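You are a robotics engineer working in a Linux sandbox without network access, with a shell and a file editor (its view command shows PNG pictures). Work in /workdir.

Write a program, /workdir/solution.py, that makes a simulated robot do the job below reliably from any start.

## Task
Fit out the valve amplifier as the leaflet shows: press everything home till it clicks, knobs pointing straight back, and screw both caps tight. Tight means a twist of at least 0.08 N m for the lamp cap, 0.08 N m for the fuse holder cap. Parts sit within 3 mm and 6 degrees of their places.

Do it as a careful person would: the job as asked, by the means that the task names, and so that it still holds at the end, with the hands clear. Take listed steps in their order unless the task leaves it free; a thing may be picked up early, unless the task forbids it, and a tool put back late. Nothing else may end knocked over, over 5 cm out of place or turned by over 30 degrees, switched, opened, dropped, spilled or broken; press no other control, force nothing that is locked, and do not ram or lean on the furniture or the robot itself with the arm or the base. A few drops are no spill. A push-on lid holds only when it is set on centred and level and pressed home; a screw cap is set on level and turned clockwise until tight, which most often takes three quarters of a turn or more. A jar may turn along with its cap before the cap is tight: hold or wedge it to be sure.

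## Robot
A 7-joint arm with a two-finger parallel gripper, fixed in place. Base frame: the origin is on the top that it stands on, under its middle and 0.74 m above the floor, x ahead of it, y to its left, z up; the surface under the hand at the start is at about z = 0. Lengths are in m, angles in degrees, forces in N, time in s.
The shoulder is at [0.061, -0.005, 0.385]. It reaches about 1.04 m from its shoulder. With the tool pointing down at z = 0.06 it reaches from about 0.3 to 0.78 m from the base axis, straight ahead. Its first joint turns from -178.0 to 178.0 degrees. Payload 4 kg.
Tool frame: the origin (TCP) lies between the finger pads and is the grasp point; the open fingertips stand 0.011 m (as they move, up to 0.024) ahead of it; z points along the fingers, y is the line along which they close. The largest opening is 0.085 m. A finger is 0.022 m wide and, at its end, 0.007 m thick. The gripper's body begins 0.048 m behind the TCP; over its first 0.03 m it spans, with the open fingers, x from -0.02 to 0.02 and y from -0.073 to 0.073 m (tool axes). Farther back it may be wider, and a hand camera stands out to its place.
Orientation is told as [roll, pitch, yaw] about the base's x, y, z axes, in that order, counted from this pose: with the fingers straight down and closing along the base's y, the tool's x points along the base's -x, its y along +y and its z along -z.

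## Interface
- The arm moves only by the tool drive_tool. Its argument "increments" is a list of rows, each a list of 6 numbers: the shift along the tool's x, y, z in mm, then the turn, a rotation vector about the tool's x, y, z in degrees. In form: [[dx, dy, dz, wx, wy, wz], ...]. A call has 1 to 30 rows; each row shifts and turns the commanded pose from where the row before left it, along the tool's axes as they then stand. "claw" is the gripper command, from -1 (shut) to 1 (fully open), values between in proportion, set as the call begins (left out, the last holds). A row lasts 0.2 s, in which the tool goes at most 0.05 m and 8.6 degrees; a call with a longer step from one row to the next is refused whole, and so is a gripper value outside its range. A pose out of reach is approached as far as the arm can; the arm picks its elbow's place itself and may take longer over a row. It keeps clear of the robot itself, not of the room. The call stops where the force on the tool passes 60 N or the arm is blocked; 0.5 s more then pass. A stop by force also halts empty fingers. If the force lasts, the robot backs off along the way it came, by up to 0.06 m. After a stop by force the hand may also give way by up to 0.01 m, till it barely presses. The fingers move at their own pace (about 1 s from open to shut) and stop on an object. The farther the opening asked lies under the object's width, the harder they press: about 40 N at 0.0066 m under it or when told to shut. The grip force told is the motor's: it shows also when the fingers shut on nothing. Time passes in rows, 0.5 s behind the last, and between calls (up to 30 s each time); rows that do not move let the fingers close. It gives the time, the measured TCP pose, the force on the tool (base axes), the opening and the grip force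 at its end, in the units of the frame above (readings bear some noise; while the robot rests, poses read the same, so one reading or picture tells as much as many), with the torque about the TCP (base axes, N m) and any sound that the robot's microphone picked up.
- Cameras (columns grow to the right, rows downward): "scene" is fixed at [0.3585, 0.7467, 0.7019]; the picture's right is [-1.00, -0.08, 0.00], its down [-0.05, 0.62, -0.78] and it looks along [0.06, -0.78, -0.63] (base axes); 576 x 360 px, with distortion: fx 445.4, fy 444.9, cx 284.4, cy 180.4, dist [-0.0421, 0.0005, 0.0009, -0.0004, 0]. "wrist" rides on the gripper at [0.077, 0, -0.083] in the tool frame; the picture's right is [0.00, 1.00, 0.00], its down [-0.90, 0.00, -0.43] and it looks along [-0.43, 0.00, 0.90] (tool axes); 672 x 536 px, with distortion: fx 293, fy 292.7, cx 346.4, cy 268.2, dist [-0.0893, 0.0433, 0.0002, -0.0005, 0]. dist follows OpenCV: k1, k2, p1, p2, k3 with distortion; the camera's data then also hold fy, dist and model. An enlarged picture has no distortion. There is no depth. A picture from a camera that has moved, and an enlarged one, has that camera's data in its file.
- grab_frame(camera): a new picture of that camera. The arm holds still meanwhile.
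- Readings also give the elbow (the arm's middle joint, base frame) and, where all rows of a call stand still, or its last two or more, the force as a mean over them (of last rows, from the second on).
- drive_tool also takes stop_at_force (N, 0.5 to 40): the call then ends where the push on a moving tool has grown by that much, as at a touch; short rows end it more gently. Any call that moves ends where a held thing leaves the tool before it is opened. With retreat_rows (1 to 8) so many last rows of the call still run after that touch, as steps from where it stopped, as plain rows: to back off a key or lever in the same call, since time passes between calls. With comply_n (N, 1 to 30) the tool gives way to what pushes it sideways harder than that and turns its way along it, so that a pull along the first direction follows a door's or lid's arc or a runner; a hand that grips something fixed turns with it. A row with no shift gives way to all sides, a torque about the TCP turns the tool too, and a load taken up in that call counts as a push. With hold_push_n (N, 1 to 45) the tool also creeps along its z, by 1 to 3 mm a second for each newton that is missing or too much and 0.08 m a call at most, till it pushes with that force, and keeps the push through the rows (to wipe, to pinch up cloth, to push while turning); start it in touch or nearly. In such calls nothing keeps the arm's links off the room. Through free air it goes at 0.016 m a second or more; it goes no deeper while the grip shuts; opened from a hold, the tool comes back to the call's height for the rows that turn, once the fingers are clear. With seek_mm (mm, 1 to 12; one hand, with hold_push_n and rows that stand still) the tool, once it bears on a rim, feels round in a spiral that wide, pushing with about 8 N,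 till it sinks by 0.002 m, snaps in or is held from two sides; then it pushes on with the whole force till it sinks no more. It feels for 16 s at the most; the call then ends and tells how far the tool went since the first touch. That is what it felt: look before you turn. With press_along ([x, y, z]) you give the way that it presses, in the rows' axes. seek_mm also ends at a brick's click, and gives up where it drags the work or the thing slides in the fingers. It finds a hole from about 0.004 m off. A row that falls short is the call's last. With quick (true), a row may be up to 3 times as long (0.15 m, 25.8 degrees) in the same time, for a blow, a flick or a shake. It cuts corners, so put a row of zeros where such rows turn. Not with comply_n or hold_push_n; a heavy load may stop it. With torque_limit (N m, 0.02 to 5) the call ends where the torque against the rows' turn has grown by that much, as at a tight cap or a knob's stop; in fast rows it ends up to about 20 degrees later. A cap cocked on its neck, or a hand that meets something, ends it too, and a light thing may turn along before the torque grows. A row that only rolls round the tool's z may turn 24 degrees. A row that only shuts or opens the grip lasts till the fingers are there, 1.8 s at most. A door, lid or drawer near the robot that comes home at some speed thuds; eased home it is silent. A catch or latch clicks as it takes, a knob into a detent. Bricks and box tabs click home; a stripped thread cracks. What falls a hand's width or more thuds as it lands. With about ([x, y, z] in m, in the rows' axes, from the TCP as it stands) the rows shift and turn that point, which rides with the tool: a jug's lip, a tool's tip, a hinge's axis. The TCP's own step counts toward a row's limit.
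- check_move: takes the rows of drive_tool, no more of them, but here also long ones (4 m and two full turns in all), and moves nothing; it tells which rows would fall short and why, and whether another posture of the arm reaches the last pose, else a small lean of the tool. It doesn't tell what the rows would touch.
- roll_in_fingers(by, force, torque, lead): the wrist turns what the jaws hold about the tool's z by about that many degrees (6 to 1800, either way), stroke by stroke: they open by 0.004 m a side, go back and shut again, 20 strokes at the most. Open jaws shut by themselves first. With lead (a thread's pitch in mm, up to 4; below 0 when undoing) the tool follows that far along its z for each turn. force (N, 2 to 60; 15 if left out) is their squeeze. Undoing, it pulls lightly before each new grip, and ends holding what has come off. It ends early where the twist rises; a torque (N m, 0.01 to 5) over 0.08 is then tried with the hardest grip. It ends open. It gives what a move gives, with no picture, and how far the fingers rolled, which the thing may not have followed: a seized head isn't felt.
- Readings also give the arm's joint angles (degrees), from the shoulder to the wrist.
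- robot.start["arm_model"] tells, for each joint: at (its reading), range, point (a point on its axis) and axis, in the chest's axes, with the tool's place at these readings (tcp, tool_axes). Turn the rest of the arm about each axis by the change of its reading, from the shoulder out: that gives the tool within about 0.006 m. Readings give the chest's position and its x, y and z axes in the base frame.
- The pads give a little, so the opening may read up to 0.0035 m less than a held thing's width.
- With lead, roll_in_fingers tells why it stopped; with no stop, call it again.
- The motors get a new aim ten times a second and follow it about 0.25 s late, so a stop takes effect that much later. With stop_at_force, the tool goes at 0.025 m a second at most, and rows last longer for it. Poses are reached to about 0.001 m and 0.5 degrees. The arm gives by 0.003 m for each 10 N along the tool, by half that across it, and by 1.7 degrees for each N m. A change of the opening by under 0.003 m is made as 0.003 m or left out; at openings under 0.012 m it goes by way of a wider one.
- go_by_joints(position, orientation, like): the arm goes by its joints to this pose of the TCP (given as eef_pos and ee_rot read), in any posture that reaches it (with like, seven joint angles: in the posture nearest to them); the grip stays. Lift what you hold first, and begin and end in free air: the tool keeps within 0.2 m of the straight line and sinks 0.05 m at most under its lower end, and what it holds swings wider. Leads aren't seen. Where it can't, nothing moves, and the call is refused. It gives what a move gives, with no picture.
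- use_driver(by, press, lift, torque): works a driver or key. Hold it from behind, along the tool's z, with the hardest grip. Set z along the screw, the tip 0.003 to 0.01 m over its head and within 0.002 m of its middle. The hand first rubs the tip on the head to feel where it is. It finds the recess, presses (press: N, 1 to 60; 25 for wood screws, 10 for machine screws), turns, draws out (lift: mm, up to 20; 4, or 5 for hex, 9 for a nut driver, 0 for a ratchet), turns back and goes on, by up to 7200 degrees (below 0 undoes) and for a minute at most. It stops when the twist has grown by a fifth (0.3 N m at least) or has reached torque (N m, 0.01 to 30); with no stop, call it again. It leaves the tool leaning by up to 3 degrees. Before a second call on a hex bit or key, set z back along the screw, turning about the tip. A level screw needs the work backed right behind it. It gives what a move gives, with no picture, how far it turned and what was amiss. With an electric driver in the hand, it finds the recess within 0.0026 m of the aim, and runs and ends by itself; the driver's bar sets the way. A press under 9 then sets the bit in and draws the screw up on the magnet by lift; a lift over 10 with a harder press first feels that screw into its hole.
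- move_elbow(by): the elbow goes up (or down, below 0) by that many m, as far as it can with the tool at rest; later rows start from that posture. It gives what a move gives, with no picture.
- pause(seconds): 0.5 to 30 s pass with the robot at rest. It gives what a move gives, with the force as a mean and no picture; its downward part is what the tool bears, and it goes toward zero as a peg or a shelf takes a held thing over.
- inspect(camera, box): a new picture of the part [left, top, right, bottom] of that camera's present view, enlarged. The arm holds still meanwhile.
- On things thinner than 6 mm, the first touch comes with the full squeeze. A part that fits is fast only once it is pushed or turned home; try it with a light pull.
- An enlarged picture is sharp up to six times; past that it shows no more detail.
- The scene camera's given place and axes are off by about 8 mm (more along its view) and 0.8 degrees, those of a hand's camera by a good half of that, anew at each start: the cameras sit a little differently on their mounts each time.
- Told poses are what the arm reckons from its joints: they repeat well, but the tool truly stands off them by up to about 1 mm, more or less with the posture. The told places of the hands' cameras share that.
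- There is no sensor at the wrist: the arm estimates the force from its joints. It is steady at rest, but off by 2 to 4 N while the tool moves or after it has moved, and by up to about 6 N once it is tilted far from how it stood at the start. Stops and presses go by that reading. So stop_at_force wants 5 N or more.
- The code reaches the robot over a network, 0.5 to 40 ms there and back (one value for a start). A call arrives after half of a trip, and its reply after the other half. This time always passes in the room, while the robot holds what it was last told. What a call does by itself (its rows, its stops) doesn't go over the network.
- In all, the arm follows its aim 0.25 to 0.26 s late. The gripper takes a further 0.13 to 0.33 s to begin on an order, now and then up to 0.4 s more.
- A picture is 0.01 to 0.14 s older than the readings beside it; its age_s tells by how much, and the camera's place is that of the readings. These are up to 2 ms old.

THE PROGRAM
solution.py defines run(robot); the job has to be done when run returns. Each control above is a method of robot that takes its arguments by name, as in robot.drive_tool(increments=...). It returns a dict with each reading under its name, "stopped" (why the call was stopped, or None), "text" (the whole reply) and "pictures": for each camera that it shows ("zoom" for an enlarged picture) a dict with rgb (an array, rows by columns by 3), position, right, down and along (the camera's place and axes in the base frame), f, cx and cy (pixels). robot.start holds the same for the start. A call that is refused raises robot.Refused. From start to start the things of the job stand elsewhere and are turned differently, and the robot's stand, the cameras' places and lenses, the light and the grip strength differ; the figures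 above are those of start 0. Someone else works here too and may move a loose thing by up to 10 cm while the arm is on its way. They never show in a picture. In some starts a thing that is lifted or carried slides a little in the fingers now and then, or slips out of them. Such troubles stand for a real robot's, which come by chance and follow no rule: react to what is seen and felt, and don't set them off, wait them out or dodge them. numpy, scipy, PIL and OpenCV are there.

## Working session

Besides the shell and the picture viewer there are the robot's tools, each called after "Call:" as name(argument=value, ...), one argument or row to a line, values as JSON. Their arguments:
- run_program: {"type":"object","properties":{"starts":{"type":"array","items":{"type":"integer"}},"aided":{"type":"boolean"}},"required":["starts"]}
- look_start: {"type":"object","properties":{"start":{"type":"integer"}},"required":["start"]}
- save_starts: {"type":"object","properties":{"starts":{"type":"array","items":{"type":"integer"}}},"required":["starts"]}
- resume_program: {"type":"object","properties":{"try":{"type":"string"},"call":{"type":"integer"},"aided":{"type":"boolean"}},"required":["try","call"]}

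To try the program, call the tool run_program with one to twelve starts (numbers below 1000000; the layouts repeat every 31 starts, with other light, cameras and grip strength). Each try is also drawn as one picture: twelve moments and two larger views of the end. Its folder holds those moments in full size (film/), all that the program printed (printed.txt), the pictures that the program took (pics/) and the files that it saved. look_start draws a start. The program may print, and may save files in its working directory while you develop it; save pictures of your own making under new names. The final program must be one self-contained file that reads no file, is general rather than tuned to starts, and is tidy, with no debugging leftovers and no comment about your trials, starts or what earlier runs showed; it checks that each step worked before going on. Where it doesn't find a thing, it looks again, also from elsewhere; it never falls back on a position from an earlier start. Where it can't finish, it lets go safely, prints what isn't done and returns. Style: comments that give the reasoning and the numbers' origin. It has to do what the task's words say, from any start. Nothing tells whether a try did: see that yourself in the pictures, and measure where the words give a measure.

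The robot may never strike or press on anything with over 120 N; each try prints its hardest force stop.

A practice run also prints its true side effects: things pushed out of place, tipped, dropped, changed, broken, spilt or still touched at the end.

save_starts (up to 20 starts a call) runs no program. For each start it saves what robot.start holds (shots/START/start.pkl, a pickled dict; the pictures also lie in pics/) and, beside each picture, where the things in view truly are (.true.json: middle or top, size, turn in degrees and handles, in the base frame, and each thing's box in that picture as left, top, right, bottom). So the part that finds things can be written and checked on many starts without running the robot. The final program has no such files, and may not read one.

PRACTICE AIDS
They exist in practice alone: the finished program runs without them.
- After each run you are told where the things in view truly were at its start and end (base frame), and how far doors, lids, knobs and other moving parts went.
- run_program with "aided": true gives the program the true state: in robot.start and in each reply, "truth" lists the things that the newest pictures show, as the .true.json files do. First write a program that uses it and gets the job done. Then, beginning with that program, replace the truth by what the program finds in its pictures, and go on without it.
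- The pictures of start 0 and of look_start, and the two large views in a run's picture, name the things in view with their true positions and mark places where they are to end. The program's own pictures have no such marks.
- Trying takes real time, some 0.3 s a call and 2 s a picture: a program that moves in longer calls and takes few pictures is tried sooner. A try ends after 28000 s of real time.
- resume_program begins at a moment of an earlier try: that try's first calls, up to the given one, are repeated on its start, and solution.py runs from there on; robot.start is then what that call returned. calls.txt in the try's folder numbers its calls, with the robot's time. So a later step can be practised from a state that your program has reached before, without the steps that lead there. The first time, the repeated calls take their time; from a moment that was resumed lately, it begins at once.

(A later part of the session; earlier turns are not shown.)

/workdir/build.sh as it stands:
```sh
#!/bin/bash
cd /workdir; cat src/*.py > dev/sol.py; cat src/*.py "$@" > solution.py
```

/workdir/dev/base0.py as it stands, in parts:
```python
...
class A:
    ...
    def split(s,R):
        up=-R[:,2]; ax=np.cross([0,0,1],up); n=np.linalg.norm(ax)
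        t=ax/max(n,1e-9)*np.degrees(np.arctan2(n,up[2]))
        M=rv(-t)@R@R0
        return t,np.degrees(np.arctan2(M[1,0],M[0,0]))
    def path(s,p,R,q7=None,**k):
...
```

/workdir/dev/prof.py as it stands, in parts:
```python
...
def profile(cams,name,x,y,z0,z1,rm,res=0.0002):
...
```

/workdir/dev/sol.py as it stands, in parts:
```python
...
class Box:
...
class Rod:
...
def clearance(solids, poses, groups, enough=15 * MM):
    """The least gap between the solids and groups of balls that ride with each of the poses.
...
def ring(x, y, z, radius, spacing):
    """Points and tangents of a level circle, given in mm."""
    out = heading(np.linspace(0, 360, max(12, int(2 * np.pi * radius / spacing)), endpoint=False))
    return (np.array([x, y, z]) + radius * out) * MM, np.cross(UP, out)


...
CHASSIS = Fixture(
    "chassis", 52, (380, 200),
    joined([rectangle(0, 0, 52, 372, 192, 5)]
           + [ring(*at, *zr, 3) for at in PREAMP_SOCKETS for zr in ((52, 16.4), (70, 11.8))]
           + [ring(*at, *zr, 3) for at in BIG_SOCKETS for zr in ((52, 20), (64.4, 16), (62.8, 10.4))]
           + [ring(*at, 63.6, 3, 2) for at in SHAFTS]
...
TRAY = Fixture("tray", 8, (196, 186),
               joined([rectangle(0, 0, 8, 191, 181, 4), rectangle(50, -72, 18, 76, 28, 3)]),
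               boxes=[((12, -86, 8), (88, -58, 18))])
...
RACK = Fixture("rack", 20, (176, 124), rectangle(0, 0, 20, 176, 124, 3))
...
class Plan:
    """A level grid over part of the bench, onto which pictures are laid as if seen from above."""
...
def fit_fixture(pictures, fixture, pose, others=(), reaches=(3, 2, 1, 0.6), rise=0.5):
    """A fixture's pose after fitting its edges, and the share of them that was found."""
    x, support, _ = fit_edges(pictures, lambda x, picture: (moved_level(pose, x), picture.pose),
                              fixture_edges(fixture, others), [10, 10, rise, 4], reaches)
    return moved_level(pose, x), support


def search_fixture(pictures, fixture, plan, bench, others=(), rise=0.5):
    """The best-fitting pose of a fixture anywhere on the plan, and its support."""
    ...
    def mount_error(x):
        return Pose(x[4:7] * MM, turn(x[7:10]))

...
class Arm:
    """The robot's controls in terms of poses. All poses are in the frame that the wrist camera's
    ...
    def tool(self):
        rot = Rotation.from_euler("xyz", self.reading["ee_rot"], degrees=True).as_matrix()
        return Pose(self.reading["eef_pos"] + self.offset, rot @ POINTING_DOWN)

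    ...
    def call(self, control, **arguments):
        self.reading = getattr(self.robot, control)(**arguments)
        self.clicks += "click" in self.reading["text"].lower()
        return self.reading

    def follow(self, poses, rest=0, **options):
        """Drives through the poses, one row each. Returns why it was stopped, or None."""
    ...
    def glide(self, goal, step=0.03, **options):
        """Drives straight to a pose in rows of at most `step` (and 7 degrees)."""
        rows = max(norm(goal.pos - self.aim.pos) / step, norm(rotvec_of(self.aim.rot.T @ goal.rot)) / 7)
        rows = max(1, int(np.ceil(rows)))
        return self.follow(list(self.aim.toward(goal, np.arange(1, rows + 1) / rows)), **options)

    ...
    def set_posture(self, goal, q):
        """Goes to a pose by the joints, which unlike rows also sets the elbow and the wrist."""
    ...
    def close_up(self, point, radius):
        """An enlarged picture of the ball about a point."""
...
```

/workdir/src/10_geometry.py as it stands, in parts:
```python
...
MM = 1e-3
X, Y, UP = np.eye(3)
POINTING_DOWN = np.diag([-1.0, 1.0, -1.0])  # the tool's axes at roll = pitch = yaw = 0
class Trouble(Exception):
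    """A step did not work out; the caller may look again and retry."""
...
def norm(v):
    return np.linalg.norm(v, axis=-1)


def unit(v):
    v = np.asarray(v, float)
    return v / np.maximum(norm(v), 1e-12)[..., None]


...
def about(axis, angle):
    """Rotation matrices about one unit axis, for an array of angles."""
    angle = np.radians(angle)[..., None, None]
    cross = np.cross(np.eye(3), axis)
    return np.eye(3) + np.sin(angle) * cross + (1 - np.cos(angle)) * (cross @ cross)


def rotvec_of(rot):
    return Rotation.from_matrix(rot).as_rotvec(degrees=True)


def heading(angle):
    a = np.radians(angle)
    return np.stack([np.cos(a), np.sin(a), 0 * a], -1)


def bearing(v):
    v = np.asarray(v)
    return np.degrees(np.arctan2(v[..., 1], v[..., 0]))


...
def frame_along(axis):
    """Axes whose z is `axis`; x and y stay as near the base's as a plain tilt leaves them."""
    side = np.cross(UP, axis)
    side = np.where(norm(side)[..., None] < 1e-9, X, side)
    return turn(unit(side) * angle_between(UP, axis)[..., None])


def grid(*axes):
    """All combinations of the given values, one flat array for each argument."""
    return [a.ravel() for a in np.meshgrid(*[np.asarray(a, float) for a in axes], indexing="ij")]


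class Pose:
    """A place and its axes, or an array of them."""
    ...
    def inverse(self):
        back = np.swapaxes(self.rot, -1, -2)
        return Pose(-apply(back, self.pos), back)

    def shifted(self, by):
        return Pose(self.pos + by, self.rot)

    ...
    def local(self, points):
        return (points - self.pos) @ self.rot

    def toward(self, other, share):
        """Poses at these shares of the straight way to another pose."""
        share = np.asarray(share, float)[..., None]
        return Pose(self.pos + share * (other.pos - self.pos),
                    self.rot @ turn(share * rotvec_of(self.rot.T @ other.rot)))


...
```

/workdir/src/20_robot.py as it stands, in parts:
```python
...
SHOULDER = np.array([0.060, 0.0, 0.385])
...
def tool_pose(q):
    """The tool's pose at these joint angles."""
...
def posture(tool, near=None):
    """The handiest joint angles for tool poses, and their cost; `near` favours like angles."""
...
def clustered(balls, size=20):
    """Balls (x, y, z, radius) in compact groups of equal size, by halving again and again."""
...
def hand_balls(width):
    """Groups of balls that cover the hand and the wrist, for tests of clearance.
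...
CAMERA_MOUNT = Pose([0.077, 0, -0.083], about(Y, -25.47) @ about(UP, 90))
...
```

```bash
cd /workdir && cat dev/base0.py dev/data.py dev/sheet.py dev/views29.py dev/prof.py dev/t.py; ls runs/007_start29 runs/006_start5 shots/29 shots/29/pics; cat runs/007_start29/calls.txt | head -20
```

```text
import numpy as np, pickle, time, cv2
from scipy.spatial.transform import Rotation as Rot
R0=np.diag([-1.,1,-1])
def rpy2R(r): return Rot.from_euler('xyz',r,degrees=True).as_matrix()@R0
def R2rpy(R): return Rot.from_matrix(R@R0).as_euler('xyz',degrees=True)
def rv(v): return Rot.from_rotvec(np.radians(v)).as_matrix()
def tilted(yaw,tilt,az):
    "tool yawed, then leaned so that the wrist lies toward azimuth az"
    a=np.radians(az)
    return rv(tilt*np.array([-np.sin(a),np.cos(a),0]))@rv([0,0,yaw])@R0
class A:
    def __init__(s,robot):
        s.r=robot; s.last=robot.start; s.log=[]
    @property
    def p(s): return np.array(s.last['eef_pos'])
    @property
    def R(s): return rpy2R(s.last['ee_rot'])
    def say(s,tag,r):
        print(tag,'t',r.get('time'),r.get('eef_pos'),r.get('ee_rot'),'F',r.get('ft_force'),'T',r.get('ft_torque'),'w',r.get('width'),r.get('gripper_force'),'q',r.get('joint angles'),'STOP',r['stopped'],[ (k,r[k]) for k in r if k not in ('stopped','text','time','eef_pos','ee_rot','ft_force','ft_torque','width','gripper_force','joint angles','elbow','chest position','chest axes','truth','pictures','mean force',"joints allow a turn about the tool's z of")])
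    def call(s,name,**k):
        r=getattr(s.r,name)(**k)
        if 'eef_pos' in r: s.last=r
        s.say(name,r); return r
    def rows(s,p,R,step=0.04,astep=8,p0=None,R0_=None):
        p0=s.p if p0 is None else p0; Ra=s.R if R0_ is None else R0_
        w=Rot.from_matrix(Ra.T@R).as_rotvec(degrees=True)
        n=int(max(1,np.ceil(np.linalg.norm(p-p0)/step),np.ceil(np.linalg.norm(w)/astep)))
        out=[]
        for i in range(n):
            Ri=Ra@rv(w*i/n)
            out.append([*(Ri.T@(p-p0)/n*1000),*(w/n)])
        return [[float(x) for x in r] for r in out]
    def go(s,p,R=None,step=0.04,astep=8,**k):
        rows=s.rows(np.array(p,float),s.R if R is None else R,step,astep)
        while rows:
            r=s.call('drive_tool',increments=rows[:30],**k); rows=rows[30:]
        return r
    def grip(s,w):
        return s.call('drive_tool',increments=[[0]*6],claw=float(np.clip(w/0.085*2-1,-1,1)))
    def pic(s,cam='wrist'):
        r=s.r.grab_frame(camera=cam); s.log.append((cam,s.last,r)); return r['pictures'][cam]
    def zoom(s,box,cam='wrist'):
        r=s.r.inspect(camera=cam,box=[int(round(b)) for b in box]); s.log.append(('zoom'+cam,s.last,r)); return r['pictures']['zoom']
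    def wcam(s):
        c=s.r.start['pictures']['wrist']; p0=np.array(s.r.start['eef_pos']); Ra=rpy2R(s.r.start['ee_rot'])
        M=s.R@Ra.T
        return dict(c,position=s.p+M@(c['position']-p0),right=M@c['right'],down=M@c['down'],along=M@c['along'])
    def zoom_at(s,P,half,cam='wrist'):
        c=s.wcam() if cam=='wrist' else s.r.start['pictures']['scene']
        d=np.array(P)-c['position']; z=d@c['along']; x=d@c['right']/z;y=d@c['down']/z
        r2=x*x+y*y;k=1+c['dist'][0]*r2+c['dist'][1]*r2*r2
        u=c['cx']+c['f']*x*k;v=c['cy']+c['f']*y*k;h=half*c['f']/z
        H,W=c['rgb'].shape[:2]
        return s.zoom([max(0,u-h*W/H),max(0,v-h),min(W,u+h*W/H),min(H,v+h)],cam)
    def look(s,P,dist,yaw,pitch=0):
        "camera's axis through P, from a distance"
        R=rv([0,0,yaw])@rv([0,pitch,0])@R0
        al=R@np.array([-0.4276,0,0.904]); cp=np.array(P)-al*dist
        return s.go(cp-R@np.array([0.077,0,-0.083]),R)
    def dump(s,name='log.pkl'):
        pickle.dump(s.log,open(name,'wb'))
    def az(s,p): return np.degrees(np.arctan2(p[1],p[0]-0.06))
    def split(s,R):
        up=-R[:,2]; ax=np.cross([0,0,1],up); n=np.linalg.norm(ax)
        t=ax/max(n,1e-9)*np.degrees(np.arctan2(n,up[2]))
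        M=rv(-t)@R@R0
        return t,np.degrees(np.arctan2(M[1,0],M[0,0]))
    def path(s,p,R,q7=None,**k):
        "straight move; the turn goes the way that keeps joint 7 within its range"
        p=np.array(p,float); p0=s.p; Ra=s.R
        t0,y0=s.split(Ra); t1,y1=s.split(R)
        f0=180-s.az(p0)+y0; f0+=360*np.round((s.last['joint angles'][6]-f0)/360)
        f1=180-s.az(p)+y1; f1+=360*np.round(((0.15*f0 if q7 is None else q7)-f1)/360)
        y0=f0-180+s.az(p0); y1=f1-180+s.az(p)
        n=int(max(1,np.ceil(np.linalg.norm(p-p0)/0.04),np.ceil((abs(y1-y0)+np.linalg.norm(t1-t0))/8)))
        rows=[];pp,RR=p0,Ra
        for i in range(1,n+1):
            u=i/n; pn=p0+(p-p0)*u; Rn=rv(t0+(t1-t0)*u)@rv([0,0,y0+(y1-y0)*u])@R0
            rows.append([float(x) for x in (*(RR.T@(pn-pp)*1000),*Rot.from_matrix(RR.T@Rn).as_rotvec(degrees=True))]); pp,RR=pn,Rn
        while rows:
            r=s.call('drive_tool',increments=rows[:30],**k); rows=rows[30:]
        return r
    def view(s,P,dist,yaw,pitch=0):
        R=rv([0,0,yaw])@rv([0,pitch,0])@R0
        al=R@np.array([-0.4276,0,0.904]); cp=np.array(P)-al*dist
        s.path(cp-R@np.array([0.077,0,-0.083]),R)
        return s.call('pause',seconds=0.5)
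from sol import *
import pickle,glob,time
from sheet import sheet
def load(f):
    out=[]
    for k,l,r in pickle.load(open(f,'rb')):
        p=next(iter(r['pictures'].values()))
        if 'png' in p: p['rgb']=cv2.imdecode(p['png'],1)
        out.append((k,l,p,r.get('truth')))
    return out
def show(P,pts,im=None,col=(0,0,255)):
    im=P.rgb[...,::-1].copy() if im is None else im
    for u,v in P.project(pts): cv2.circle(im,(int(u*16),int(v*16)),10,col,-1,cv2.LINE_AA,4)
    return im
import cv2,numpy as np,sys
def sheet(files,out,cols=3,scale=1,labels=None):
    ims=[cv2.imread(f) if isinstance(f,str) else f for f in files]
    ims=[cv2.resize(i,None,fx=scale,fy=scale,interpolation=cv2.INTER_AREA if scale<1 else cv2.INTER_CUBIC) for i in ims]
    h=max(i.shape[0] for i in ims);w=max(i.shape[1] for i in ims)
    rows=(len(ims)+cols-1)//cols
    S=np.zeros((rows*h,cols*w,3),np.uint8)
    for k,i in enumerate(ims):
        i=i.copy()
        if i.ndim==2: i=cv2.cvtColor(i,cv2.COLOR_GRAY2BGR)
        if labels: cv2.putText(i,str(labels[k]),(3,14),0,0.5,(0,255,255),1)
        S[k//cols*h:k//cols*h+i.shape[0],k%cols*w:k%cols*w+i.shape[1]]=i
    cv2.imwrite(out,S)
if __name__=='__main__':
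    a=sys.argv
    sheet(a[4:],a[1],int(a[2]),float(a[3]),[f.split('/')[-1][:-4] for f in a[4:]])
from ba import *
P,R,x=pickle.load(open('ba.pkl','rb'))
class Cam:
    def __init__(s,p,pos,R):
        s.p=pos;s.R=R;s.f=np.array([p['f'],p.get('fy',p['f'])]);s.c=np.array([p['cx'],p['cy']])-0.5;s.k=p.get('dist');s.im=p['rgb'][...,::-1].copy()
    def px(s,X):
        d=(X-s.p)@s.R;x=d[...,:2]/d[...,2:]
        if s.k is not None:
            r2=(x*x).sum(-1,keepdims=True);x=x*(1+s.k[0]*r2+s.k[1]*r2*r2)
        return x*s.f+s.c
    def ray(s,u,v):
        return s.R@np.r_[(np.array([u,v])-s.c)/s.f,1]
    def plane(s,o,ex,ey,xr,yr,res):
        xs=np.arange(xr[0],xr[1],res);ys=np.arange(yr[1],yr[0],-res)
        X=np.array(o)+xs[None,:,None]*np.array(ex)+ys[:,None,None]*np.array(ey)
        m=s.px(X).astype(np.float32);return cv2.remap(s.im,m[...,0],m[...,1],cv2.INTER_CUBIC)
V=[[Cam(p,P[i],R[i]) for p in s['pics']] for i,s in enumerate(stops)]
def grid(im,xr,yr,res,step=0.01):
    im=im.copy()
    for x in np.arange(np.ceil(xr[0]/step)*step,xr[1],step):
        u=int(round((x-xr[0])/res));im[::4,u]=(255,0,0);cv2.putText(im,'%d'%round(x*1000),(u+1,10),0,0.33,(0,0,255),1)
    for y in np.arange(np.ceil(yr[0]/step)*step,yr[1],step):
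        v=min(im.shape[0]-1,int(round((yr[1]-y)/res)));im[v,::4]=(255,0,0);cv2.putText(im,'%d'%round(y*1000),(0,v-1),0,0.33,(0,0,255),1)
    return im
def mosaic(cs,o,ex,ey,xr,yr,res):
    out=None
    for c in cs:
        im=c.plane(o,ex,ey,xr,yr,res)
        if out is None: out=im
        else:
            m=cv2.erode((im.max(2)>0).astype(np.uint8),np.ones((7,7)))>0;out[m]=im[m]
    return out
if __name__=='__main__':
    o=[0.28,0.21,0.0517];ex=[0,-1,0];ey=[1,0,0];xr=(-0.2,0.2);yr=(-0.11,0.11);res=0.00021
    im=mosaic([V[3][0],V[9][1],V[9][2],V[8][1],V[8][2],V[2][1],V[2][2],V[0][1],V[0][2]],o,ex,ey,xr,yr,res)
    cv2.imwrite('../view/a.png',grid(im,xr,yr,res))
from views29 import *
from scipy.ndimage import map_coordinates as mc
from scipy.optimize import minimize
from sheet import sheet
def prep(c):
    if not hasattr(c,'g'):
        f=cv2.GaussianBlur(np.sqrt(c.im.astype(np.float32)),(0,0),0.7)
        gx=cv2.Sobel(f,-1,1,0)/8;gy=cv2.Sobel(f,-1,0,1)/8
        c.g=np.dstack([(gx*gx).sum(2),(gx*gy).sum(2),(gy*gy).sum(2)])
    return c.g
def score(cs,x,y,r,z,n=48):
    a=np.arange(n)*2*np.pi/n;S=0
    X=np.stack(np.broadcast_arrays(x+r[...,None]*np.cos(a),y+r[...,None]*np.sin(a),z[...,None]+0*a),-1)
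    T=np.c_[-np.sin(a),np.cos(a),0*a]
    for c in cs:
        p=c.px(X);t=c.px(X+T*1e-5)-p;t/=np.linalg.norm(t,axis=-1,keepdims=True)+1e-12
        m=p.reshape(-1,n,2).astype(np.float32);g=cv2.remap(prep(c),m[...,0],m[...,1],cv2.INTER_LINEAR).reshape(p.shape[:-1]+(3,))
        e=g[...,0]*t[...,1]**2-2*g[...,1]*t[...,0]*t[...,1]+g[...,2]*t[...,0]**2
        e=np.maximum(0,3*e-2*(g[...,0]+g[...,2]));S=S+np.log1p(np.sqrt(e)/0.15).mean(-1)
    return S/len(cs)
def seeing(cams,P,m=30,dmax=0.36):
    out=[]
    for c in cams:
        u,v=c.px(np.array(P));d=(np.array(P)-c.p)@c.R[:,2]
        if m<u<672-m and m<v<536-m and 0<d<dmax: out.append(c)
    return out
def profile(cams,name,x,y,z0,z1,rm,res=0.0002):
    cs=seeing(cams,[x,y,(z0+z1)/2])
    r,z=np.meshgrid(np.arange(0.001,rm,res),np.arange(z1,z0,-res))
    for it in range(2):
        S=score(cs,x,y,r,z);k=np.argsort(-S.ravel())[:60]
        x,y=minimize(lambda q:-score(cs,q[0]/1e3,q[1]/1e3,r.ravel()[k],z.ravel()[k]).mean(),[x*1e3,y*1e3],method='Nelder-Mead',options=dict(xatol=.01,initial_simplex=np.array([[0,0],[.5,0],[0,.5]])+[x*1e3,y*1e3])).x/1e3
    S=score(cs,x,y,r,z).astype(np.float32);pk=(S==cv2.dilate(S,np.ones((9,5))))&(S>0.45*S.max())
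    o=np.argsort(-S[pk])[:9]
    print(name,len(cs),'at %.1f %.1f'%(x*1e3,y*1e3),' '.join('(r%.1f z%.1f %.1f)'%(a*1e3,b*1e3,c) for a,b,c in zip(r[pk][o],z[pk][o],S[pk][o])))
    im=cv2.applyColorMap(cv2.resize((S/S.max()*255).astype(np.uint8),None,fx=2,fy=2),cv2.COLORMAP_INFERNO)
    return grid(im,(0.001,rm),(z0,z1),res/2,0.005)
if __name__=='__main__':
    Z=[c for v in V for c in v[1:]]
    ch=lambda x,y:(0.2803+y/1e3,0.2106-x/1e3)
    L=[('pre',*ch(-95,-2),.048,.08,.02),('pow',*ch(25,-2),.048,.08,.023),('rect',*ch(150,-2),.048,.08,.023),('shaft',*ch(-67,-68),.048,.08,.01),('shaft',*ch(65,-68),.048,.08,.01),('lamp',*ch(115,-68),.048,.085,.015),('fuse',*ch(162,-68),.048,.09,.015),('can',*ch(-60,68),.048,.11,.02),
     ('knob',.298,-.1085,.005,.035,.014),('knob',.255,-.1205,.005,.035,.014),('lampcap',.21,-.0445,.005,.045,.015),('fusecap',.21,-.0925,.005,.04,.015),('fuse',.208,-.1445,.005,.045,.008),('bulb',.208,-.180,.005,.045,.009),('shield',.348,-.1795,.005,.075,.018),
     ('pre',.238,.5225,.01,.075,.014),('pow',.3,.5225,.01,.095,.02),('rect',.3,.4625,.01,.105,.02)]
    sheet([profile(Z,*l) for l in L[:14]],'../view/a.png',7,1,[l[0] for l in L[:14]])
    sheet([profile(Z,*l) for l in L[14:]],'../view/b.png',7,1,[l[0] for l in L[14:]])
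from data import *
log=pickle.load(open('../runs/005_start29/log.pkl','rb'))
from base0 import rpy2R
for k,l,r in log[:60:12]:
    T=Pose(l['eef_pos'],rpy2R(l['ee_rot']));q=np.array(l['joint angles']);print((all_postures(T,q[2:3])[0][0]-q).round(1),posture(T)[0].round(),posture(T)[1].round(2),(tool_pose(q).pos-T.pos).round(4))
for f in glob.glob('../runs/006*/log.pkl'):
    L=load(f);W=[Picture(p,Pose(),0.085) for k,l,p,t in L if k=='wrist'];t=time.time()
    c,s=search_fixture(W[:1],CHASSIS,Plan([0.3,0.1],0.45,0.003),0,rise=5);print(f,c.pos.round(4),c.yaw.round(1),s,time.time()-t)
    e,c,s=calibrate(W[1:4],c);print(e.pos.round(4),rotvec_of(e.rot).round(2),c.pos.round(4),c.yaw.round(2),s,time.time()-t)
L=load('../runs/005_start29/log.pkl')[:36]
for kind in ('wrist','zoomwrist'):
    W=[Picture(p,Pose(),0.085) for k,l,p,t in L if k==kind]
    e,c,s=calibrate(W,level_pose(.28,.21,0,-90));print(e.pos.round(5),rotvec_of(e.rot).round(2),c.pos.round(4),c.yaw.round(2),s)
runs/006_start5:
calls.txt
film
film.png
log.pkl
pics
printed.txt
solution.py

runs/007_start29:
calls.txt
film
film.png
pics
printed.txt
solution.py

shots/29:
pics
start.pkl

shots/29/pics:
000_scene.json
000_scene.png
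000_scene.true.json
000_wrist.json
000_wrist.png
000_wrist.true.json
1 4.7 s go_by_joints
2 5.7 s pause
3 7.9 s go_by_joints
4 19.6 s go_by_joints
5 30.4 s go_by_joints
6 31.4 s pause
7 34.0 s pause
8 34.7 s drive_tool
9 35.4 s drive_tool
10 36.1 s drive_tool
11 36.8 s drive_tool
12 37.5 s drive_tool
13 38.2 s drive_tool
14 39.0 s drive_tool
15 39.7 s drive_tool
16 40.4 s drive_tool
17 41.1 s drive_tool
18 41.8 s drive_tool
19 42.5 s drive_tool
20 43.3 s drive_tool
```

View /workdir/start0/pics/000_scene.png

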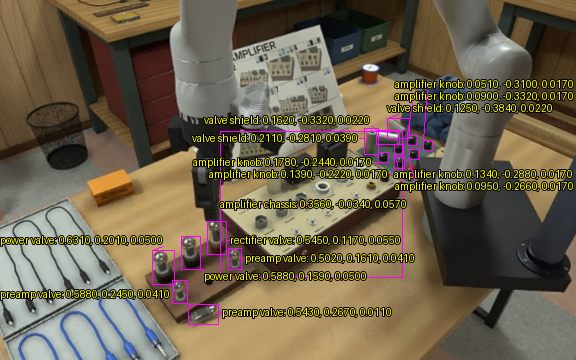

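```bash
cd /workdir && ls runs/005_start29/pics | head -80 | tr '\n' ' '; python3 dev/sheet.py view/a.png 6 0.45 $(ls runs/005_start29/pics/*zoom*.png | tail -18)
```

```text
000_scene.json 000_scene.png 000_wrist.json 000_wrist.png 004_wrist.json 004_wrist.png 005_zoom.json 005_zoom.png 006_zoom.json 006_zoom.png 010_wrist.json 010_wrist.png 011_zoom.json 011_zoom.png 012_zoom.json 012_zoom.png 015_wrist.json 015_wrist.png 016_zoom.json 016_zoom.png 017_zoom.json 017_zoom.png 020_wrist.json 020_wrist.png 021_zoom.json 021_zoom.png 022_zoom.json 022_zoom.png 026_wrist.json 026_wrist.png 027_zoom.json 027_zoom.png 028_zoom.json 028_zoom.png 031_wrist.json 031_wrist.png 032_zoom.json 032_zoom.png 033_zoom.json 033_zoom.png 037_wrist.json 037_wrist.png 038_zoom.json 038_zoom.png 039_zoom.json 039_zoom.png 042_wrist.json 042_wrist.png 043_zoom.json 043_zoom.png 044_zoom.json 044_zoom.png 048_wrist.json 048_wrist.png 049_zoom.json 049_zoom.png 050_zoom.json 050_zoom.png 053_wrist.json 053_wrist.png 054_zoom.json 054_zoom.png 055_zoom.json 055_zoom.png 059_wrist.json 059_wrist.png 060_zoom.json 060_zoom.png 061_zoom.json 061_zoom.png 064_wrist.json 064_wrist.png 065_zoom.json 065_zoom.png 066_zoom.json 066_zoom.png 070_wrist.json 070_wrist.png 071_zoom.json 071_zoom.png 
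```

View /workdir/view/a.png

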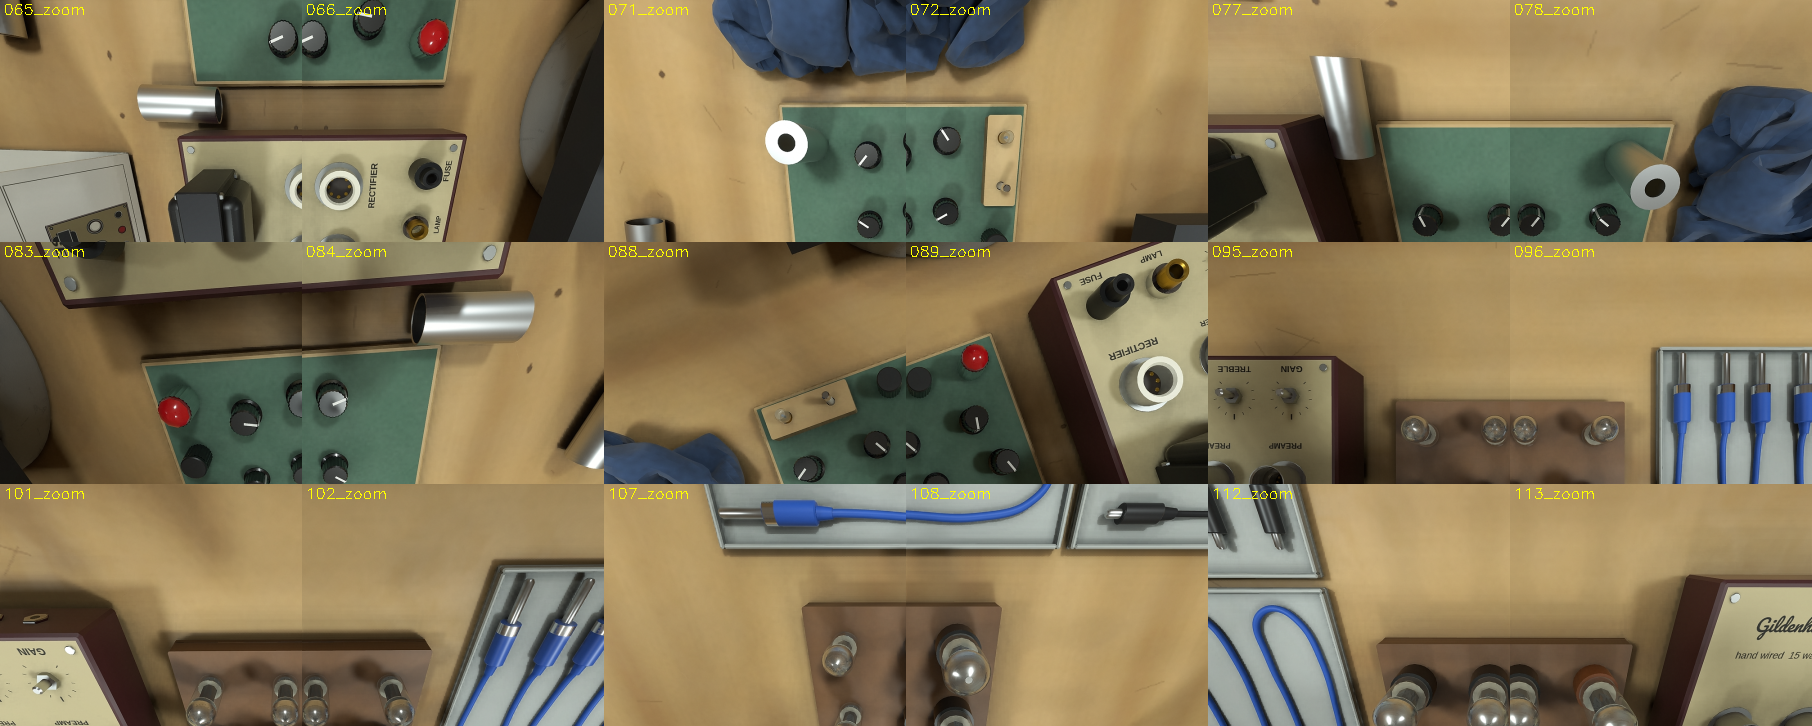

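```bash
cd /workdir && cat > src/35_parts.py <<'EOF'
@dataclass(eq=False)
class Kind:
    """A kind of part. All are turned shapes; a part's frame has its origin at the foot (the end
    that goes in) and z toward the top. A knob's x is its pointer."""
    name: str
    profile: list  # (radius, height) from the foot to the top

    def __post_init__(self):
        self.radii, self.heights = np.array(self.profile, float).T
        self.length, self.radius = self.heights[-1], self.radii.max()
        levels = np.unique(np.r_[self.heights, np.arange(0, self.length, 7)])
        points = np.vstack([ring(0, 0, z, self.radius_at(z), 7)[0] for z in levels])
        self.balls = clustered(np.c_[points, np.zeros(len(points))])

    def radius_at(self, height):
        return np.interp(height, self.heights, self.radii)

    def solids(self, pose):
        return [Rod(pose, 0, 0, max(r0, r1), z0, z1)
                for (r0, z0), (r1, z1) in zip(self.profile, self.profile[1:]) if z1 > z0]


KNOB = Kind("knob", [(12.2, 0), (12.2, 3), (10.2, 3), (10.2, 17), (9.4, 18)])
FUSE = Kind("fuse", [(3.15, 0), (3.15, 32)])
BULB = Kind("bulb", [(4.7, 0), (4.7, 13.6), (5.3, 17), (5.3, 22), (2.5, 26)])
FUSE_CAP = Kind("fuse cap", [(10.4, 0), (10.4, 20.4)])
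LAMP_CAP = Kind("lamp cap", [(11.3, 0), (11.3, 22), (10.2, 24), (4, 30)])
PREAMP = Kind("preamp valve", [(6.8, 0), (6.8, 7), (10.4, 7), (10.4, 47), (4, 55)])
SHIELD = Kind("shield", [(14.3, 0), (14.3, 62)])
POWER = Kind("power valve", [(10, 0), (10, 11), (16, 11), (16, 70), (6, 81)])
RECTIFIER = Kind("rectifier", [(10, 0), (10, 11), (16, 11), (16, 80), (6, 91)])


@dataclass(eq=False)
class Part:
    kind: Kind
    pose: Pose
    fitted: bool = False

    @property
    def middle(self):
        return self.pose.place([0, 0, self.kind.length / 2 * MM])

    @property
    def top(self):
        return self.pose.place([0, 0, self.kind.length * MM])


EOF
cat > src/55_bench.py <<'EOF'
# --------------------------------------------------------------------------------------
# What is known of the bench
# --------------------------------------------------------------------------------------

# The robot's own foot plate and column, with room to spare: it refuses to come close to them.
ROBOT_STAND = [Box(Pose(), (-300, -170, 0), (124, 170, 104)), Rod(Pose(), 60, 0, 62, 0, 460)]


class Bench:
    def __init__(self):
        self.level = 0.0  # height of the bench top
        self.poses = {}   # of the fixtures found so far
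        self.parts = []   # all known parts, but for one in the hand

    def row(self):
        """The chassis's frame, turned about if need be so that y points away from the robot."""
        chassis = self.poses[CHASSIS]
        facing = chassis.local(SHOULDER)[1] < 0
        return chassis @ Pose(rot=about(UP, 0.0 if facing else 180.0))

    def leaflet_room(self):
        """All the space in which the leaflet may stand: behind the chassis, leaning back."""
        if CHASSIS not in self.poses:
            return []
        return [Box(self.row() @ Pose([0, 0.11, 0], about(X, -26.0)), (-290, 0, 0), (290, 150, 320))]

    def solids(self, without=None):
        return ([Box(Pose([0, 0, self.level]), (-2000, -2000, -500), (2000, 2000, 0))] + ROBOT_STAND
                + [solid for fixture, pose in self.poses.items() for solid in fixture.solids(pose)]
                + [solid for part in self.parts if part is not without
                   for solid in part.kind.solids(part.pose)])

    def place(self, fixture, xy, z):
        """An upright frame at a place on a fixture, given in mm."""
        return self.poses[fixture] @ Pose(np.array([*xy, z]) * MM)


EOF
cat > src/60_motion.py <<'EOF'
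# --------------------------------------------------------------------------------------
# Getting about, and looking
# --------------------------------------------------------------------------------------

TRAVEL_GAP = 14 * MM  # fast rows cut corners by some millimetres


def stacked(poses):
    return Pose(np.concatenate([p.pos.reshape(-1, 3) for p in poses]),
                np.concatenate([p.rot.reshape(-1, 3, 3) for p in poses]))


def straight_way(start, goal, step=0.01):
    rows = max(norm(goal.pos - start.pos) / step, norm(rotvec_of(start.rot.T @ goal.rot)) / 7, 1)
    return start.toward(goal, np.linspace(0, 1, int(np.ceil(rows)) + 1)[1:])


def joint_way(q_start, q_goal):
    """Tool poses, a row apart, that all joints turning evenly would give."""
    fine = tool_pose(np.linspace(q_start, q_goal, 61))
    turned = norm(rotvec_of(np.swapaxes(fine.rot[:-1], 1, 2) @ fine.rot[1:]))
    rows = 60 * max(norm(np.diff(fine.pos, axis=0)).max() / 0.042, turned.max() / 7.5)
    return tool_pose(np.linspace(q_start, q_goal, int(rows) + 2)[1:])


class Mover:
    """Moves the hand, and what it holds, through free air."""

    def __init__(self, arm, bench):
        self.arm, self.bench = arm, bench
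        self.load = None  # the part in the hand; its pose is in the tool's frame

    def balls(self):
        hand = hand_balls(round(self.arm.width, 3))
        if self.load is None:
            return hand
        load = self.load.kind.balls.copy()
        load[..., :3] = self.load.pose.place(load[..., :3])
        return np.concatenate([hand, load])

    def gaps(self, poses, enough=2 * TRAVEL_GAP):
        return clearance(self.bench.solids() + self.bench.leaflet_room(), poses, self.balls(), enough)

    def travel(self, goal, q_goal=None):
        """Goes to a pose over the lowest way that is clear: up, across and down."""
        arm = self.arm
        if q_goal is None:
            q_goal, _ = posture(goal, arm.joints)
        start_gap, goal_gap = self.gaps(stacked([arm.aim, goal]))
        for height in np.arange(min(arm.aim.pos[2], goal.pos[2]), 0.62, 0.03):
            lifted, above = (p.shifted(UP * max(0, height - p.pos[2])) for p in (arm.aim, goal))
            q_lifted, q_above = posture(lifted, arm.joints)[0], posture(above, q_goal)[0]
            up, across, down = (straight_way(arm.aim, lifted, 0.03), joint_way(q_lifted, q_above),
                                straight_way(above, goal, 0.03))
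            if (self.gaps(across).min() >= TRAVEL_GAP
                    and self.gaps(up).min() > min(start_gap, TRAVEL_GAP) - 2 * MM
                    and self.gaps(down).min() > min(goal_gap, TRAVEL_GAP) - 2 * MM):
                break
        else:
            raise Trouble("no clear way")
        stopped = arm.follow([*up, *across[:-1], above])
        # Under rows the elbow and the wrist drift; go_by_joints puts them back.
        if np.abs(arm.joints - q_above).max() > 20 or norm(arm.tool.pos - above.pos) > 5 * MM:
            swing = joint_way(arm.joints, q_above)
            sink = max(0, TRAVEL_GAP - self.gaps(swing).min())
            if sink > 0:
                arm.glide(arm.tool.shifted(UP * (sink + 0.02)))
                above = above.shifted(UP * (sink + 0.02))
            stopped = arm.set_posture(above, posture(above, q_goal)[0])
        if not stopped and norm(above.pos - goal.pos) > 1e-6:
            stopped = arm.glide(goal)
        if stopped:
            raise Trouble(f"the arm stopped on its way: {stopped}")

    def look(self, point, distance, directions, spins=range(0, 360, 15), dips=(-24, -14, -4)):
        """Brings the camera to the handiest of the given directions from a point, aimed at it.
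        `spins` turn the camera about its line of sight. `dips` put the point that many degrees
        below the picture's middle; the fingers begin at +12."""
        directions = unit(np.reshape(directions, (-1, 3)))
        which, spin, dip = grid(range(len(directions)), spins, dips)
        away = directions[which.astype(int)]
        camera = Pose(point + distance * away, frame_along(away) @ about(UP, spin)
                      @ POINTING_DOWN @ about(UP, 90.0) @ about(X, dip))
        tools = camera @ CAMERA_MOUNT.inverse()
        q, cost = posture(tools, self.arm.joints)
        cost = cost + np.where(self.gaps(tools) < TRAVEL_GAP + 2 * MM, np.inf, 0)
        best = cost.argmin()
        if not np.isfinite(cost[best]):
            raise Trouble("no place to look from")
        self.travel(tools[best], q[best])
        self.arm.call("pause", seconds=0.5)  # a picture is older than its readings


def slanted(slant, bearings):
    """Unit vectors that lean from the upright toward these bearings."""
    slant = np.radians(slant)
    return np.sin(slant) * heading(np.asarray(bearings, float)) + np.cos(slant) * UP


EOF
python3 - <<'EOF'
import pickle
s=pickle.load(open('/workdir/shots/29/start.pkl','rb'))
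print(s['text'][:1500]); print(s.keys())
import glob
for n in range(0,31,3):
    s=pickle.load(open(f'/workdir/shots/{n}/start.pkl','rb'));print(n,s['eef_pos'],s['ee_rot'],s['joint angles'],s['chest position'])
EOF
```

```text
time: 0.0
eef_pos: [0.2561, 0.3818, 0.3665]
ee_rot: [0.0, 0.0, -0.1]
ft_force: [-0.3, 0.2, 0.0]
ft_torque: [-0.04, -0.06, 0.01]
width: 0.0853
gripper_force: 0.1
joint angles: [60.6, 18.6, -2.8, 91.4, 1.0, 69.9, 116.3]
elbow: [0.1311, 0.1139, 0.784]
chest position: [-0.0001, 0.0, 0.3849]
chest axes: [[1.0, -0.0002, 0.0], [0.0002, 1.0, 0.0], [0.0, 0.0, 1.0]]
dict_keys(['stopped', 'text', 'time', 'eef_pos', 'ee_rot', 'ft_force', 'ft_torque', 'width', 'gripper_force', 'joint angles', 'elbow', 'chest position', 'chest axes', 'pictures', 'arm_model'])
0 [0.4929, 0.2454, 0.2784] [-0.1, 0.2, 0.2] [14.5, 34.6, -24.2, 86.3, 15.2, 62.5, 138.1] [0.0001, -0.0001, 0.3848]
3 [0.3819, 0.2736, 0.298] [0.0, 0.0, 0.0] [31.1, 22.6, -12.6, 100.1, 5.7, 57.9, 134.3] [-0.0001, 0.0001, 0.3848]
6 [0.14, 0.4384, 0.3757] [0.1, 0.0, 0.0] [75.2, 20.5, -6.0, 87.1, 2.2, 72.5, 98.5] [-0.0001, -0.0, 0.3846]
9 [0.4858, 0.2761, 0.32] [0.0, 0.0, 0.0] [18.0, 33.4, -25.0, 80.2, 14.4, 69.6, 135.6] [0.0001, -0.0, 0.3848]
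12 [0.4936, 0.2129, 0.2685] [0.0, -0.1, 0.0] [5.3, 35.4, -33.2, 90.3, 21.4, 60.6, 135.7] [-0.0, -0.0001, 0.385]
15 [0.2938, 0.4343, 0.3614] [0.1, 0.0, 0.0] [61.5, 27.0, -0.1, 79.4, 0.0, 73.5, 118.4] [0.0001, 0.0, 0.3847]
18 [0.5293, 0.3303, 0.2744] [0.0, 0.0, 0.0] [29.3, 42.6, -11.2, 69.1, 8.1, 69.1, 139.5] [-0.0002, -0.0001, 0.3848]
21 [0.2702, 0.3712, 0.372] [-0.1, 0.0, -0.1] [57.6, 18.1, -3.7, 91.1, 1.3, 70.9, 118.4] [-0.0, 0.0001, 0.3849]
24 [0.1981, 0.4148, 0.3639] [0.0, 0.1, -0.1] [67.5, 19.9, -5.3, 90.2, 1.8, 70.0, 106.7] [-0.0001, 0.0001, 0.3847]
27 [0.5038, -0.203, 0.3337] [0.0, 0.0, 0.0] [-2.6, 30.1, 35.5, 84.6, -17.9, 71.0, -139.8] [0.0, 0.0, 0.3849]
30 [0.5591, 0.0425, 0.2861] [0.0, 0.0, -0.1] [-27.0, 45.4, -59.3, 84.5, 39.9, 72.9, 143.3] [0.0001, -0.0, 0.3848]
```

```bash
cd /workdir && python3 - <<'EOF'
s=open('src/55_bench.py').read()
s=s.replace("""        if CHASSIS not in self.poses:
            return []
""","""        if CHASSIS not in self.poses:
            return [Box(Pose(), (-2000, -2000, 0), (2000, 2000, 280))]
""")
open('src/55_bench.py','w').write(s)
EOF
cat > src/70_survey.py <<'EOF'
# --------------------------------------------------------------------------------------
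# Surveying the bench
# --------------------------------------------------------------------------------------

class Surveyor:
    def __init__(self, mover):
        self.mover, self.arm, self.bench = mover, mover.arm, mover.bench

    def find_chassis(self):
        """Finds the chassis from high up, then calibrates the camera's mount on it."""
        for side in (15, 55, -25, 95, -65):
            middle = SHOULDER * [1, 1, 0] + 0.3 * heading(side)
            self.mover.look(middle, 0.62, slanted(5, side), dips=[-12])
            pose, support = search_fixture([self.arm.picture()], CHASSIS, Plan(middle, 0.45, 3 * MM),
                                           self.bench.level, rise=5)
            if support > 0.45:
                self.bench.poses[CHASSIS] = pose
                if self.calibrate():
                    return
                del self.bench.poses[CHASSIS]
        raise Trouble("the chassis was not found")

    def calibrate(self):
        """Rolling the tool shows the camera's offset across it, leaning shows the offset along it."""
        row, pictures = self.bench.row(), []
        for along, slant, side, roll in ((-60, 30, 180, -100), (0, 10, 0, -100), (60, 30, 0, 0),
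                                         (0, 22, -90, 0), (-60, 30, 180, 100), (60, 25, 0, 100)):
            point = row.place(np.array([along, -15, CHASSIS.top]) * MM)
            spins = bearing(point - SHOULDER) + 180 + roll + np.array([0, -20, 20, -40, 40])
            self.mover.look(point, 0.27, slanted(slant, row.yaw + side + np.array([0, -25, 25])), spins)
            pictures.append(self.arm.picture())
        self.arm.mount_error, pose, support = calibrate(pictures, self.bench.poses[CHASSIS])
        self.bench.poses[CHASSIS], self.bench.level = pose, pose.pos[2]
        for picture in pictures:
            picture.pose = picture.told @ self.arm.mount_error
        self.pictures = pictures
        return support > 0.5

    def views(self, point, radius, distance, slant, bearings):
        """A wide picture and a close-up of the ball about a point, from each of the bearings."""
        wide, close = [], []
        for side in bearings:
            try:
                self.mover.look(point, distance, slanted(slant, side + np.array([0, -20, 20])))
            except Trouble:
                continue
            wide.append(self.arm.picture())
            close.append(self.arm.close_up(point, radius))
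        return wide, close


EOF
cat > dev/tools.py <<'EOF'

# ---------------- development helpers ----------------
import pickle, time, sys
class Spy:
    """Wraps the robot: logs calls and keeps pictures."""
    def __init__(s, robot, verbose=True):
        s.r=robot; s.start=robot.start; s.Refused=robot.Refused; s.pics=[]; s.verbose=verbose; s.n=0; s.f=open('log.txt','w'); s.last=robot.start; s.tag=''
    def note(s,*a):
        print(*a,file=s.f,flush=True)
    def __getattr__(s,name):
        def call(**k):
            s.n+=1
            try: r=getattr(s.r,name)(**k)
            except s.Refused as e:
                s.note(s.n,name,'REFUSED',e); raise
            if 'eef_pos' in r:
                s.last=r
                skip=('time','eef_pos','ee_rot','ft_force','ft_torque','width','gripper_force','joint angles','elbow','chest position','chest axes','truth','joints allow a turn')
                extra=[l for l in r['text'].split('\n') if l and not l.startswith(skip)]
                kk={a:(b if a!='increments' else len(b)) for a,b in k.items() if a not in('like','position','orientation')}
                kk={a:(round(b,2) if isinstance(b,float) else b) for a,b in kk.items()}
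                s.note(s.n,name,kk,'t',r['time'],r['eef_pos'],r['ee_rot'],'F',r['ft_force'],'T',r['ft_torque'],'w',r['width'],r['gripper_force'],'q',[round(x) for x in r['joint angles']],' | '.join(extra)[:600])
            if name in('grab_frame','inspect'):
                for key,p in r['pictures'].items():
                    d=dict(p); d['png']=cv2.imencode('.png',np.asarray(d.pop('rgb')))[1]
                    s.pics.append((s.tag,key,s.last['width'],d,r.get('truth')))
                s.note(s.n,name,'pic',len(s.pics)-1,s.tag)
            return r
        return call
    def dump(s): pickle.dump(s.pics,open('pics.pkl','wb'))
def pp(P): return (P.pos*1e3).round(1), rotvec_of(P.rot).round(1)
EOF
cat > dev/e1.py <<'EOF'
def run(robot):
    robot=Spy(robot); arm=Arm(robot); bench=Bench(); mover=Mover(arm,bench); sv=Surveyor(mover)
    try:
        robot.tag='chassis'; sv.find_chassis()
        print('chassis',pp(bench.poses[CHASSIS]),pp(arm.mount_error))
        row=bench.row()
        for fx,x in ((RACK,-0.312),(TRAY,0.325)):
            robot.tag=fx.name
            p=row.place([x,0,0.015])
            wide,close=sv.views(p,0.11,0.32,16,row.yaw+np.array([0,120,240]))
            pose,sup=search_fixture(wide,fx,Plan(p,0.25,0.002),bench.level)
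            pose,sup2=fit_fixture(close,fx,pose)
            print(fx.name,pp(row.inverse()@pose),sup,sup2,len(wide))
            bench.poses[fx]=pose
        pickle.dump(dict(offset=arm.offset,err=(arm.mount_error.pos,arm.mount_error.rot),poses={f.name:(p.pos,p.rot) for f,p in bench.poses.items()},lens=arm.lens,aim=(arm.aim.pos,arm.aim.rot)),open('state.pkl','wb'))
    finally:
        robot.dump()
EOF
cat dev/tools.py dev/e1.py > /tmp/x.py; ./build.sh /tmp/x.py; python3 -c "
import sys; sys.path.insert(0,'dev'); import sol"
```

```text
(no output)
```

Call:
run_program(
  starts=[29,17],
  aided=true,
)

```text
start 29: the program ran to its end; ended at 76 s after 52 calls; force stops 0; side effects: none; picture: runs/008_start29/film.png
truly, at the start (base frame, m): amplifier chassis middle [0.28, 0.21, 0.057], turned -90.0 degrees; preamp valve middle [0.238, 0.582, 0.041], turned -90.0 degrees; valve shield middle [0.51, -0.083, 0.014], turned -8.0 degrees; preamp valve middle [0.238, 0.522, 0.041], turned -90.0 degrees; preamp valve middle [0.238, 0.462, 0.041], turned -90.0 degrees; valve shield middle [0.348, -0.18, 0.039], turned -90.0 degrees; power valve middle [0.3, 0.582, 0.05], turned -90.0 degrees; power valve middle [0.3, 0.522, 0.05], turned -90.0 degrees; rectifier valve middle [0.3, 0.462, 0.055], turned -90.0 degrees; amplifier knob middle [0.298, -0.047, 0.017], turned -70.0 degrees; amplifier knob middle [0.298, -0.109, 0.017], turned -125.0 degrees; amplifier knob middle [0.298, -0.171, 0.017], turned -40.0 degrees; amplifier knob middle [0.255, -0.059, 0.017], turned -100.0 degrees; amplifier knob middle [0.255, -0.121, 0.017], turned -60.0 degrees; amplifier knob middle [0.255, -0.183, 0.017], turned -145.0 degrees; lamp cap middle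 [0.21, -0.045, 0.023], turned -90.0 degrees
truly, at the end (base frame, m): amplifier chassis middle [0.28, 0.21, 0.057], turned -90.0 degrees; mains fuse middle [0.208, -0.145, 0.024], turned -90.0 degrees; preamp valve middle [0.238, 0.582, 0.041], turned -90.0 degrees; valve shield middle [0.51, -0.083, 0.014], turned -8.0 degrees; preamp valve middle [0.238, 0.522, 0.041], turned -90.0 degrees; valve shield middle [0.384, -0.002, 0.014], turned 88.0 degrees; preamp valve middle [0.238, 0.462, 0.041], turned -90.0 degrees; valve shield middle [0.348, -0.18, 0.039], turned -90.0 degrees; power valve middle [0.3, 0.582, 0.05], turned -90.0 degrees; power valve middle [0.3, 0.522, 0.05], turned -90.0 degrees; rectifier valve middle [0.3, 0.462, 0.055], turned -90.0 degrees; amplifier knob middle [0.298, -0.047, 0.017], turned -70.0 degrees; amplifier knob middle [0.298, -0.109, 0.017], turned -125.0 degrees; amplifier knob middle [0.298, -0.171, 0.017], turned -40.0 degrees; amplifier knob middle [0.255, -0.059, 0.017], turned -100.0 degrees; amplifier knob middle [0.255, -0.121, 0.017], turned -60.0 degrees
chassis (array([ 2.805e+02,  2.107e+02, -2.000e-01]), array([  0. ,   0. , -89.9])) (array([3. , 0.7, 0.9]), array([0.3, 0.2, 0. ]))
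rack (array([-3.121e+02, -9.100e+00, -1.000e-01]), array([ 0.,  0., -0.])) 0.7333900572112969 0.8103719861093946 3
tray (array([325.3,  -0.8,   1.4]), array([ 0.,  0., -0.])) 0.8858450069556469 0.7519139576577041 3

start 17: the program ran to its end; ended at 71 s after 51 calls; force stops 0; side effects: none; picture: runs/008_start17/film.png
truly, at the start (base frame, m): amplifier chassis middle [0.343, -0.056, 0.057], turned -134.0 degrees; preamp valve middle [0.58, 0.234, 0.041], turned -137.0 degrees; valve shield middle [0.25, -0.33, 0.014], turned -50.0 degrees; preamp valve middle [0.479, 0.204, 0.011], turned 108.0 degrees; valve shield middle [0.185, -0.352, 0.021], turned -101.0 degrees; preamp valve middle [0.531, 0.256, 0.011], turned 69.0 degrees; valve shield middle [0.107, -0.396, 0.022], turned 58.0 degrees; power valve middle [0.622, 0.189, 0.05], turned -137.0 degrees; power valve middle [0.578, 0.148, 0.05], turned -137.0 degrees; rectifier valve middle [0.535, 0.107, 0.055], turned -137.0 degrees; amplifier knob middle [0.177, -0.244, 0.017], turned -115.0 degrees; amplifier knob middle [0.134, -0.288, 0.017], turned -170.0 degrees; amplifier knob middle [0.09, -0.332, 0.017], turned -85.0 degrees; amplifier knob middle [0.139, -0.222, 0.017], turned -145.0 degrees; amplifier knob middle [0.095, -0.266, 0.017], turned -105.0 degrees; amplifier knob middle [0.051, -0.31, 0.017], turned 170.0 degrees
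truly, at the end (base frame, m): amplifier chassis middle [0.343, -0.056, 0.057], turned -134.0 degrees; mains fuse middle [0.045, -0.25, 0.024], turned -135.0 degrees; preamp valve middle [0.58, 0.234, 0.041], turned -137.0 degrees; valve shield middle [0.25, -0.33, 0.014], turned -50.0 degrees; preamp valve middle [0.479, 0.204, 0.011], turned 108.0 degrees; valve shield middle [0.185, -0.352, 0.021], turned -101.0 degrees; preamp valve middle [0.531, 0.256, 0.011], turned 69.0 degrees; valve shield middle [0.107, -0.396, 0.022], turned 58.0 degrees; power valve middle [0.622, 0.189, 0.05], turned -137.0 degrees; power valve middle [0.578, 0.148, 0.05], turned -137.0 degrees; rectifier valve middle [0.535, 0.107, 0.055], turned -137.0 degrees; amplifier knob middle [0.177, -0.244, 0.017], turned -115.0 degrees; amplifier knob middle [0.134, -0.288, 0.017], turned -170.0 degrees; amplifier knob middle [0.09, -0.332, 0.017], turned -85.0 degrees; amplifier knob middle [0.139, -0.222, 0.017], turned -145.0 degrees; amplifier knob middle [0.095, -0.266, 0.017], turned -105.0 degrees
chassis (array([ 3.434e+02, -5.520e+01,  2.000e-01]), array([  -0. ,   -0. , -133.6])) (array([-2.6, -2.4,  2.2]), array([-0.3,  0. , -0.3]))
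rack (array([-3.121e+02, -1.000e-01, -5.000e-01]), array([ 0.,  0., -3.])) 0.695674716246149 0.7908038756130953 3
tray (array([318. , -10.1,   0.5]), array([ 0. ,  0. , -1.1])) 0.7978711294512605 0.6788181288520109 3
```

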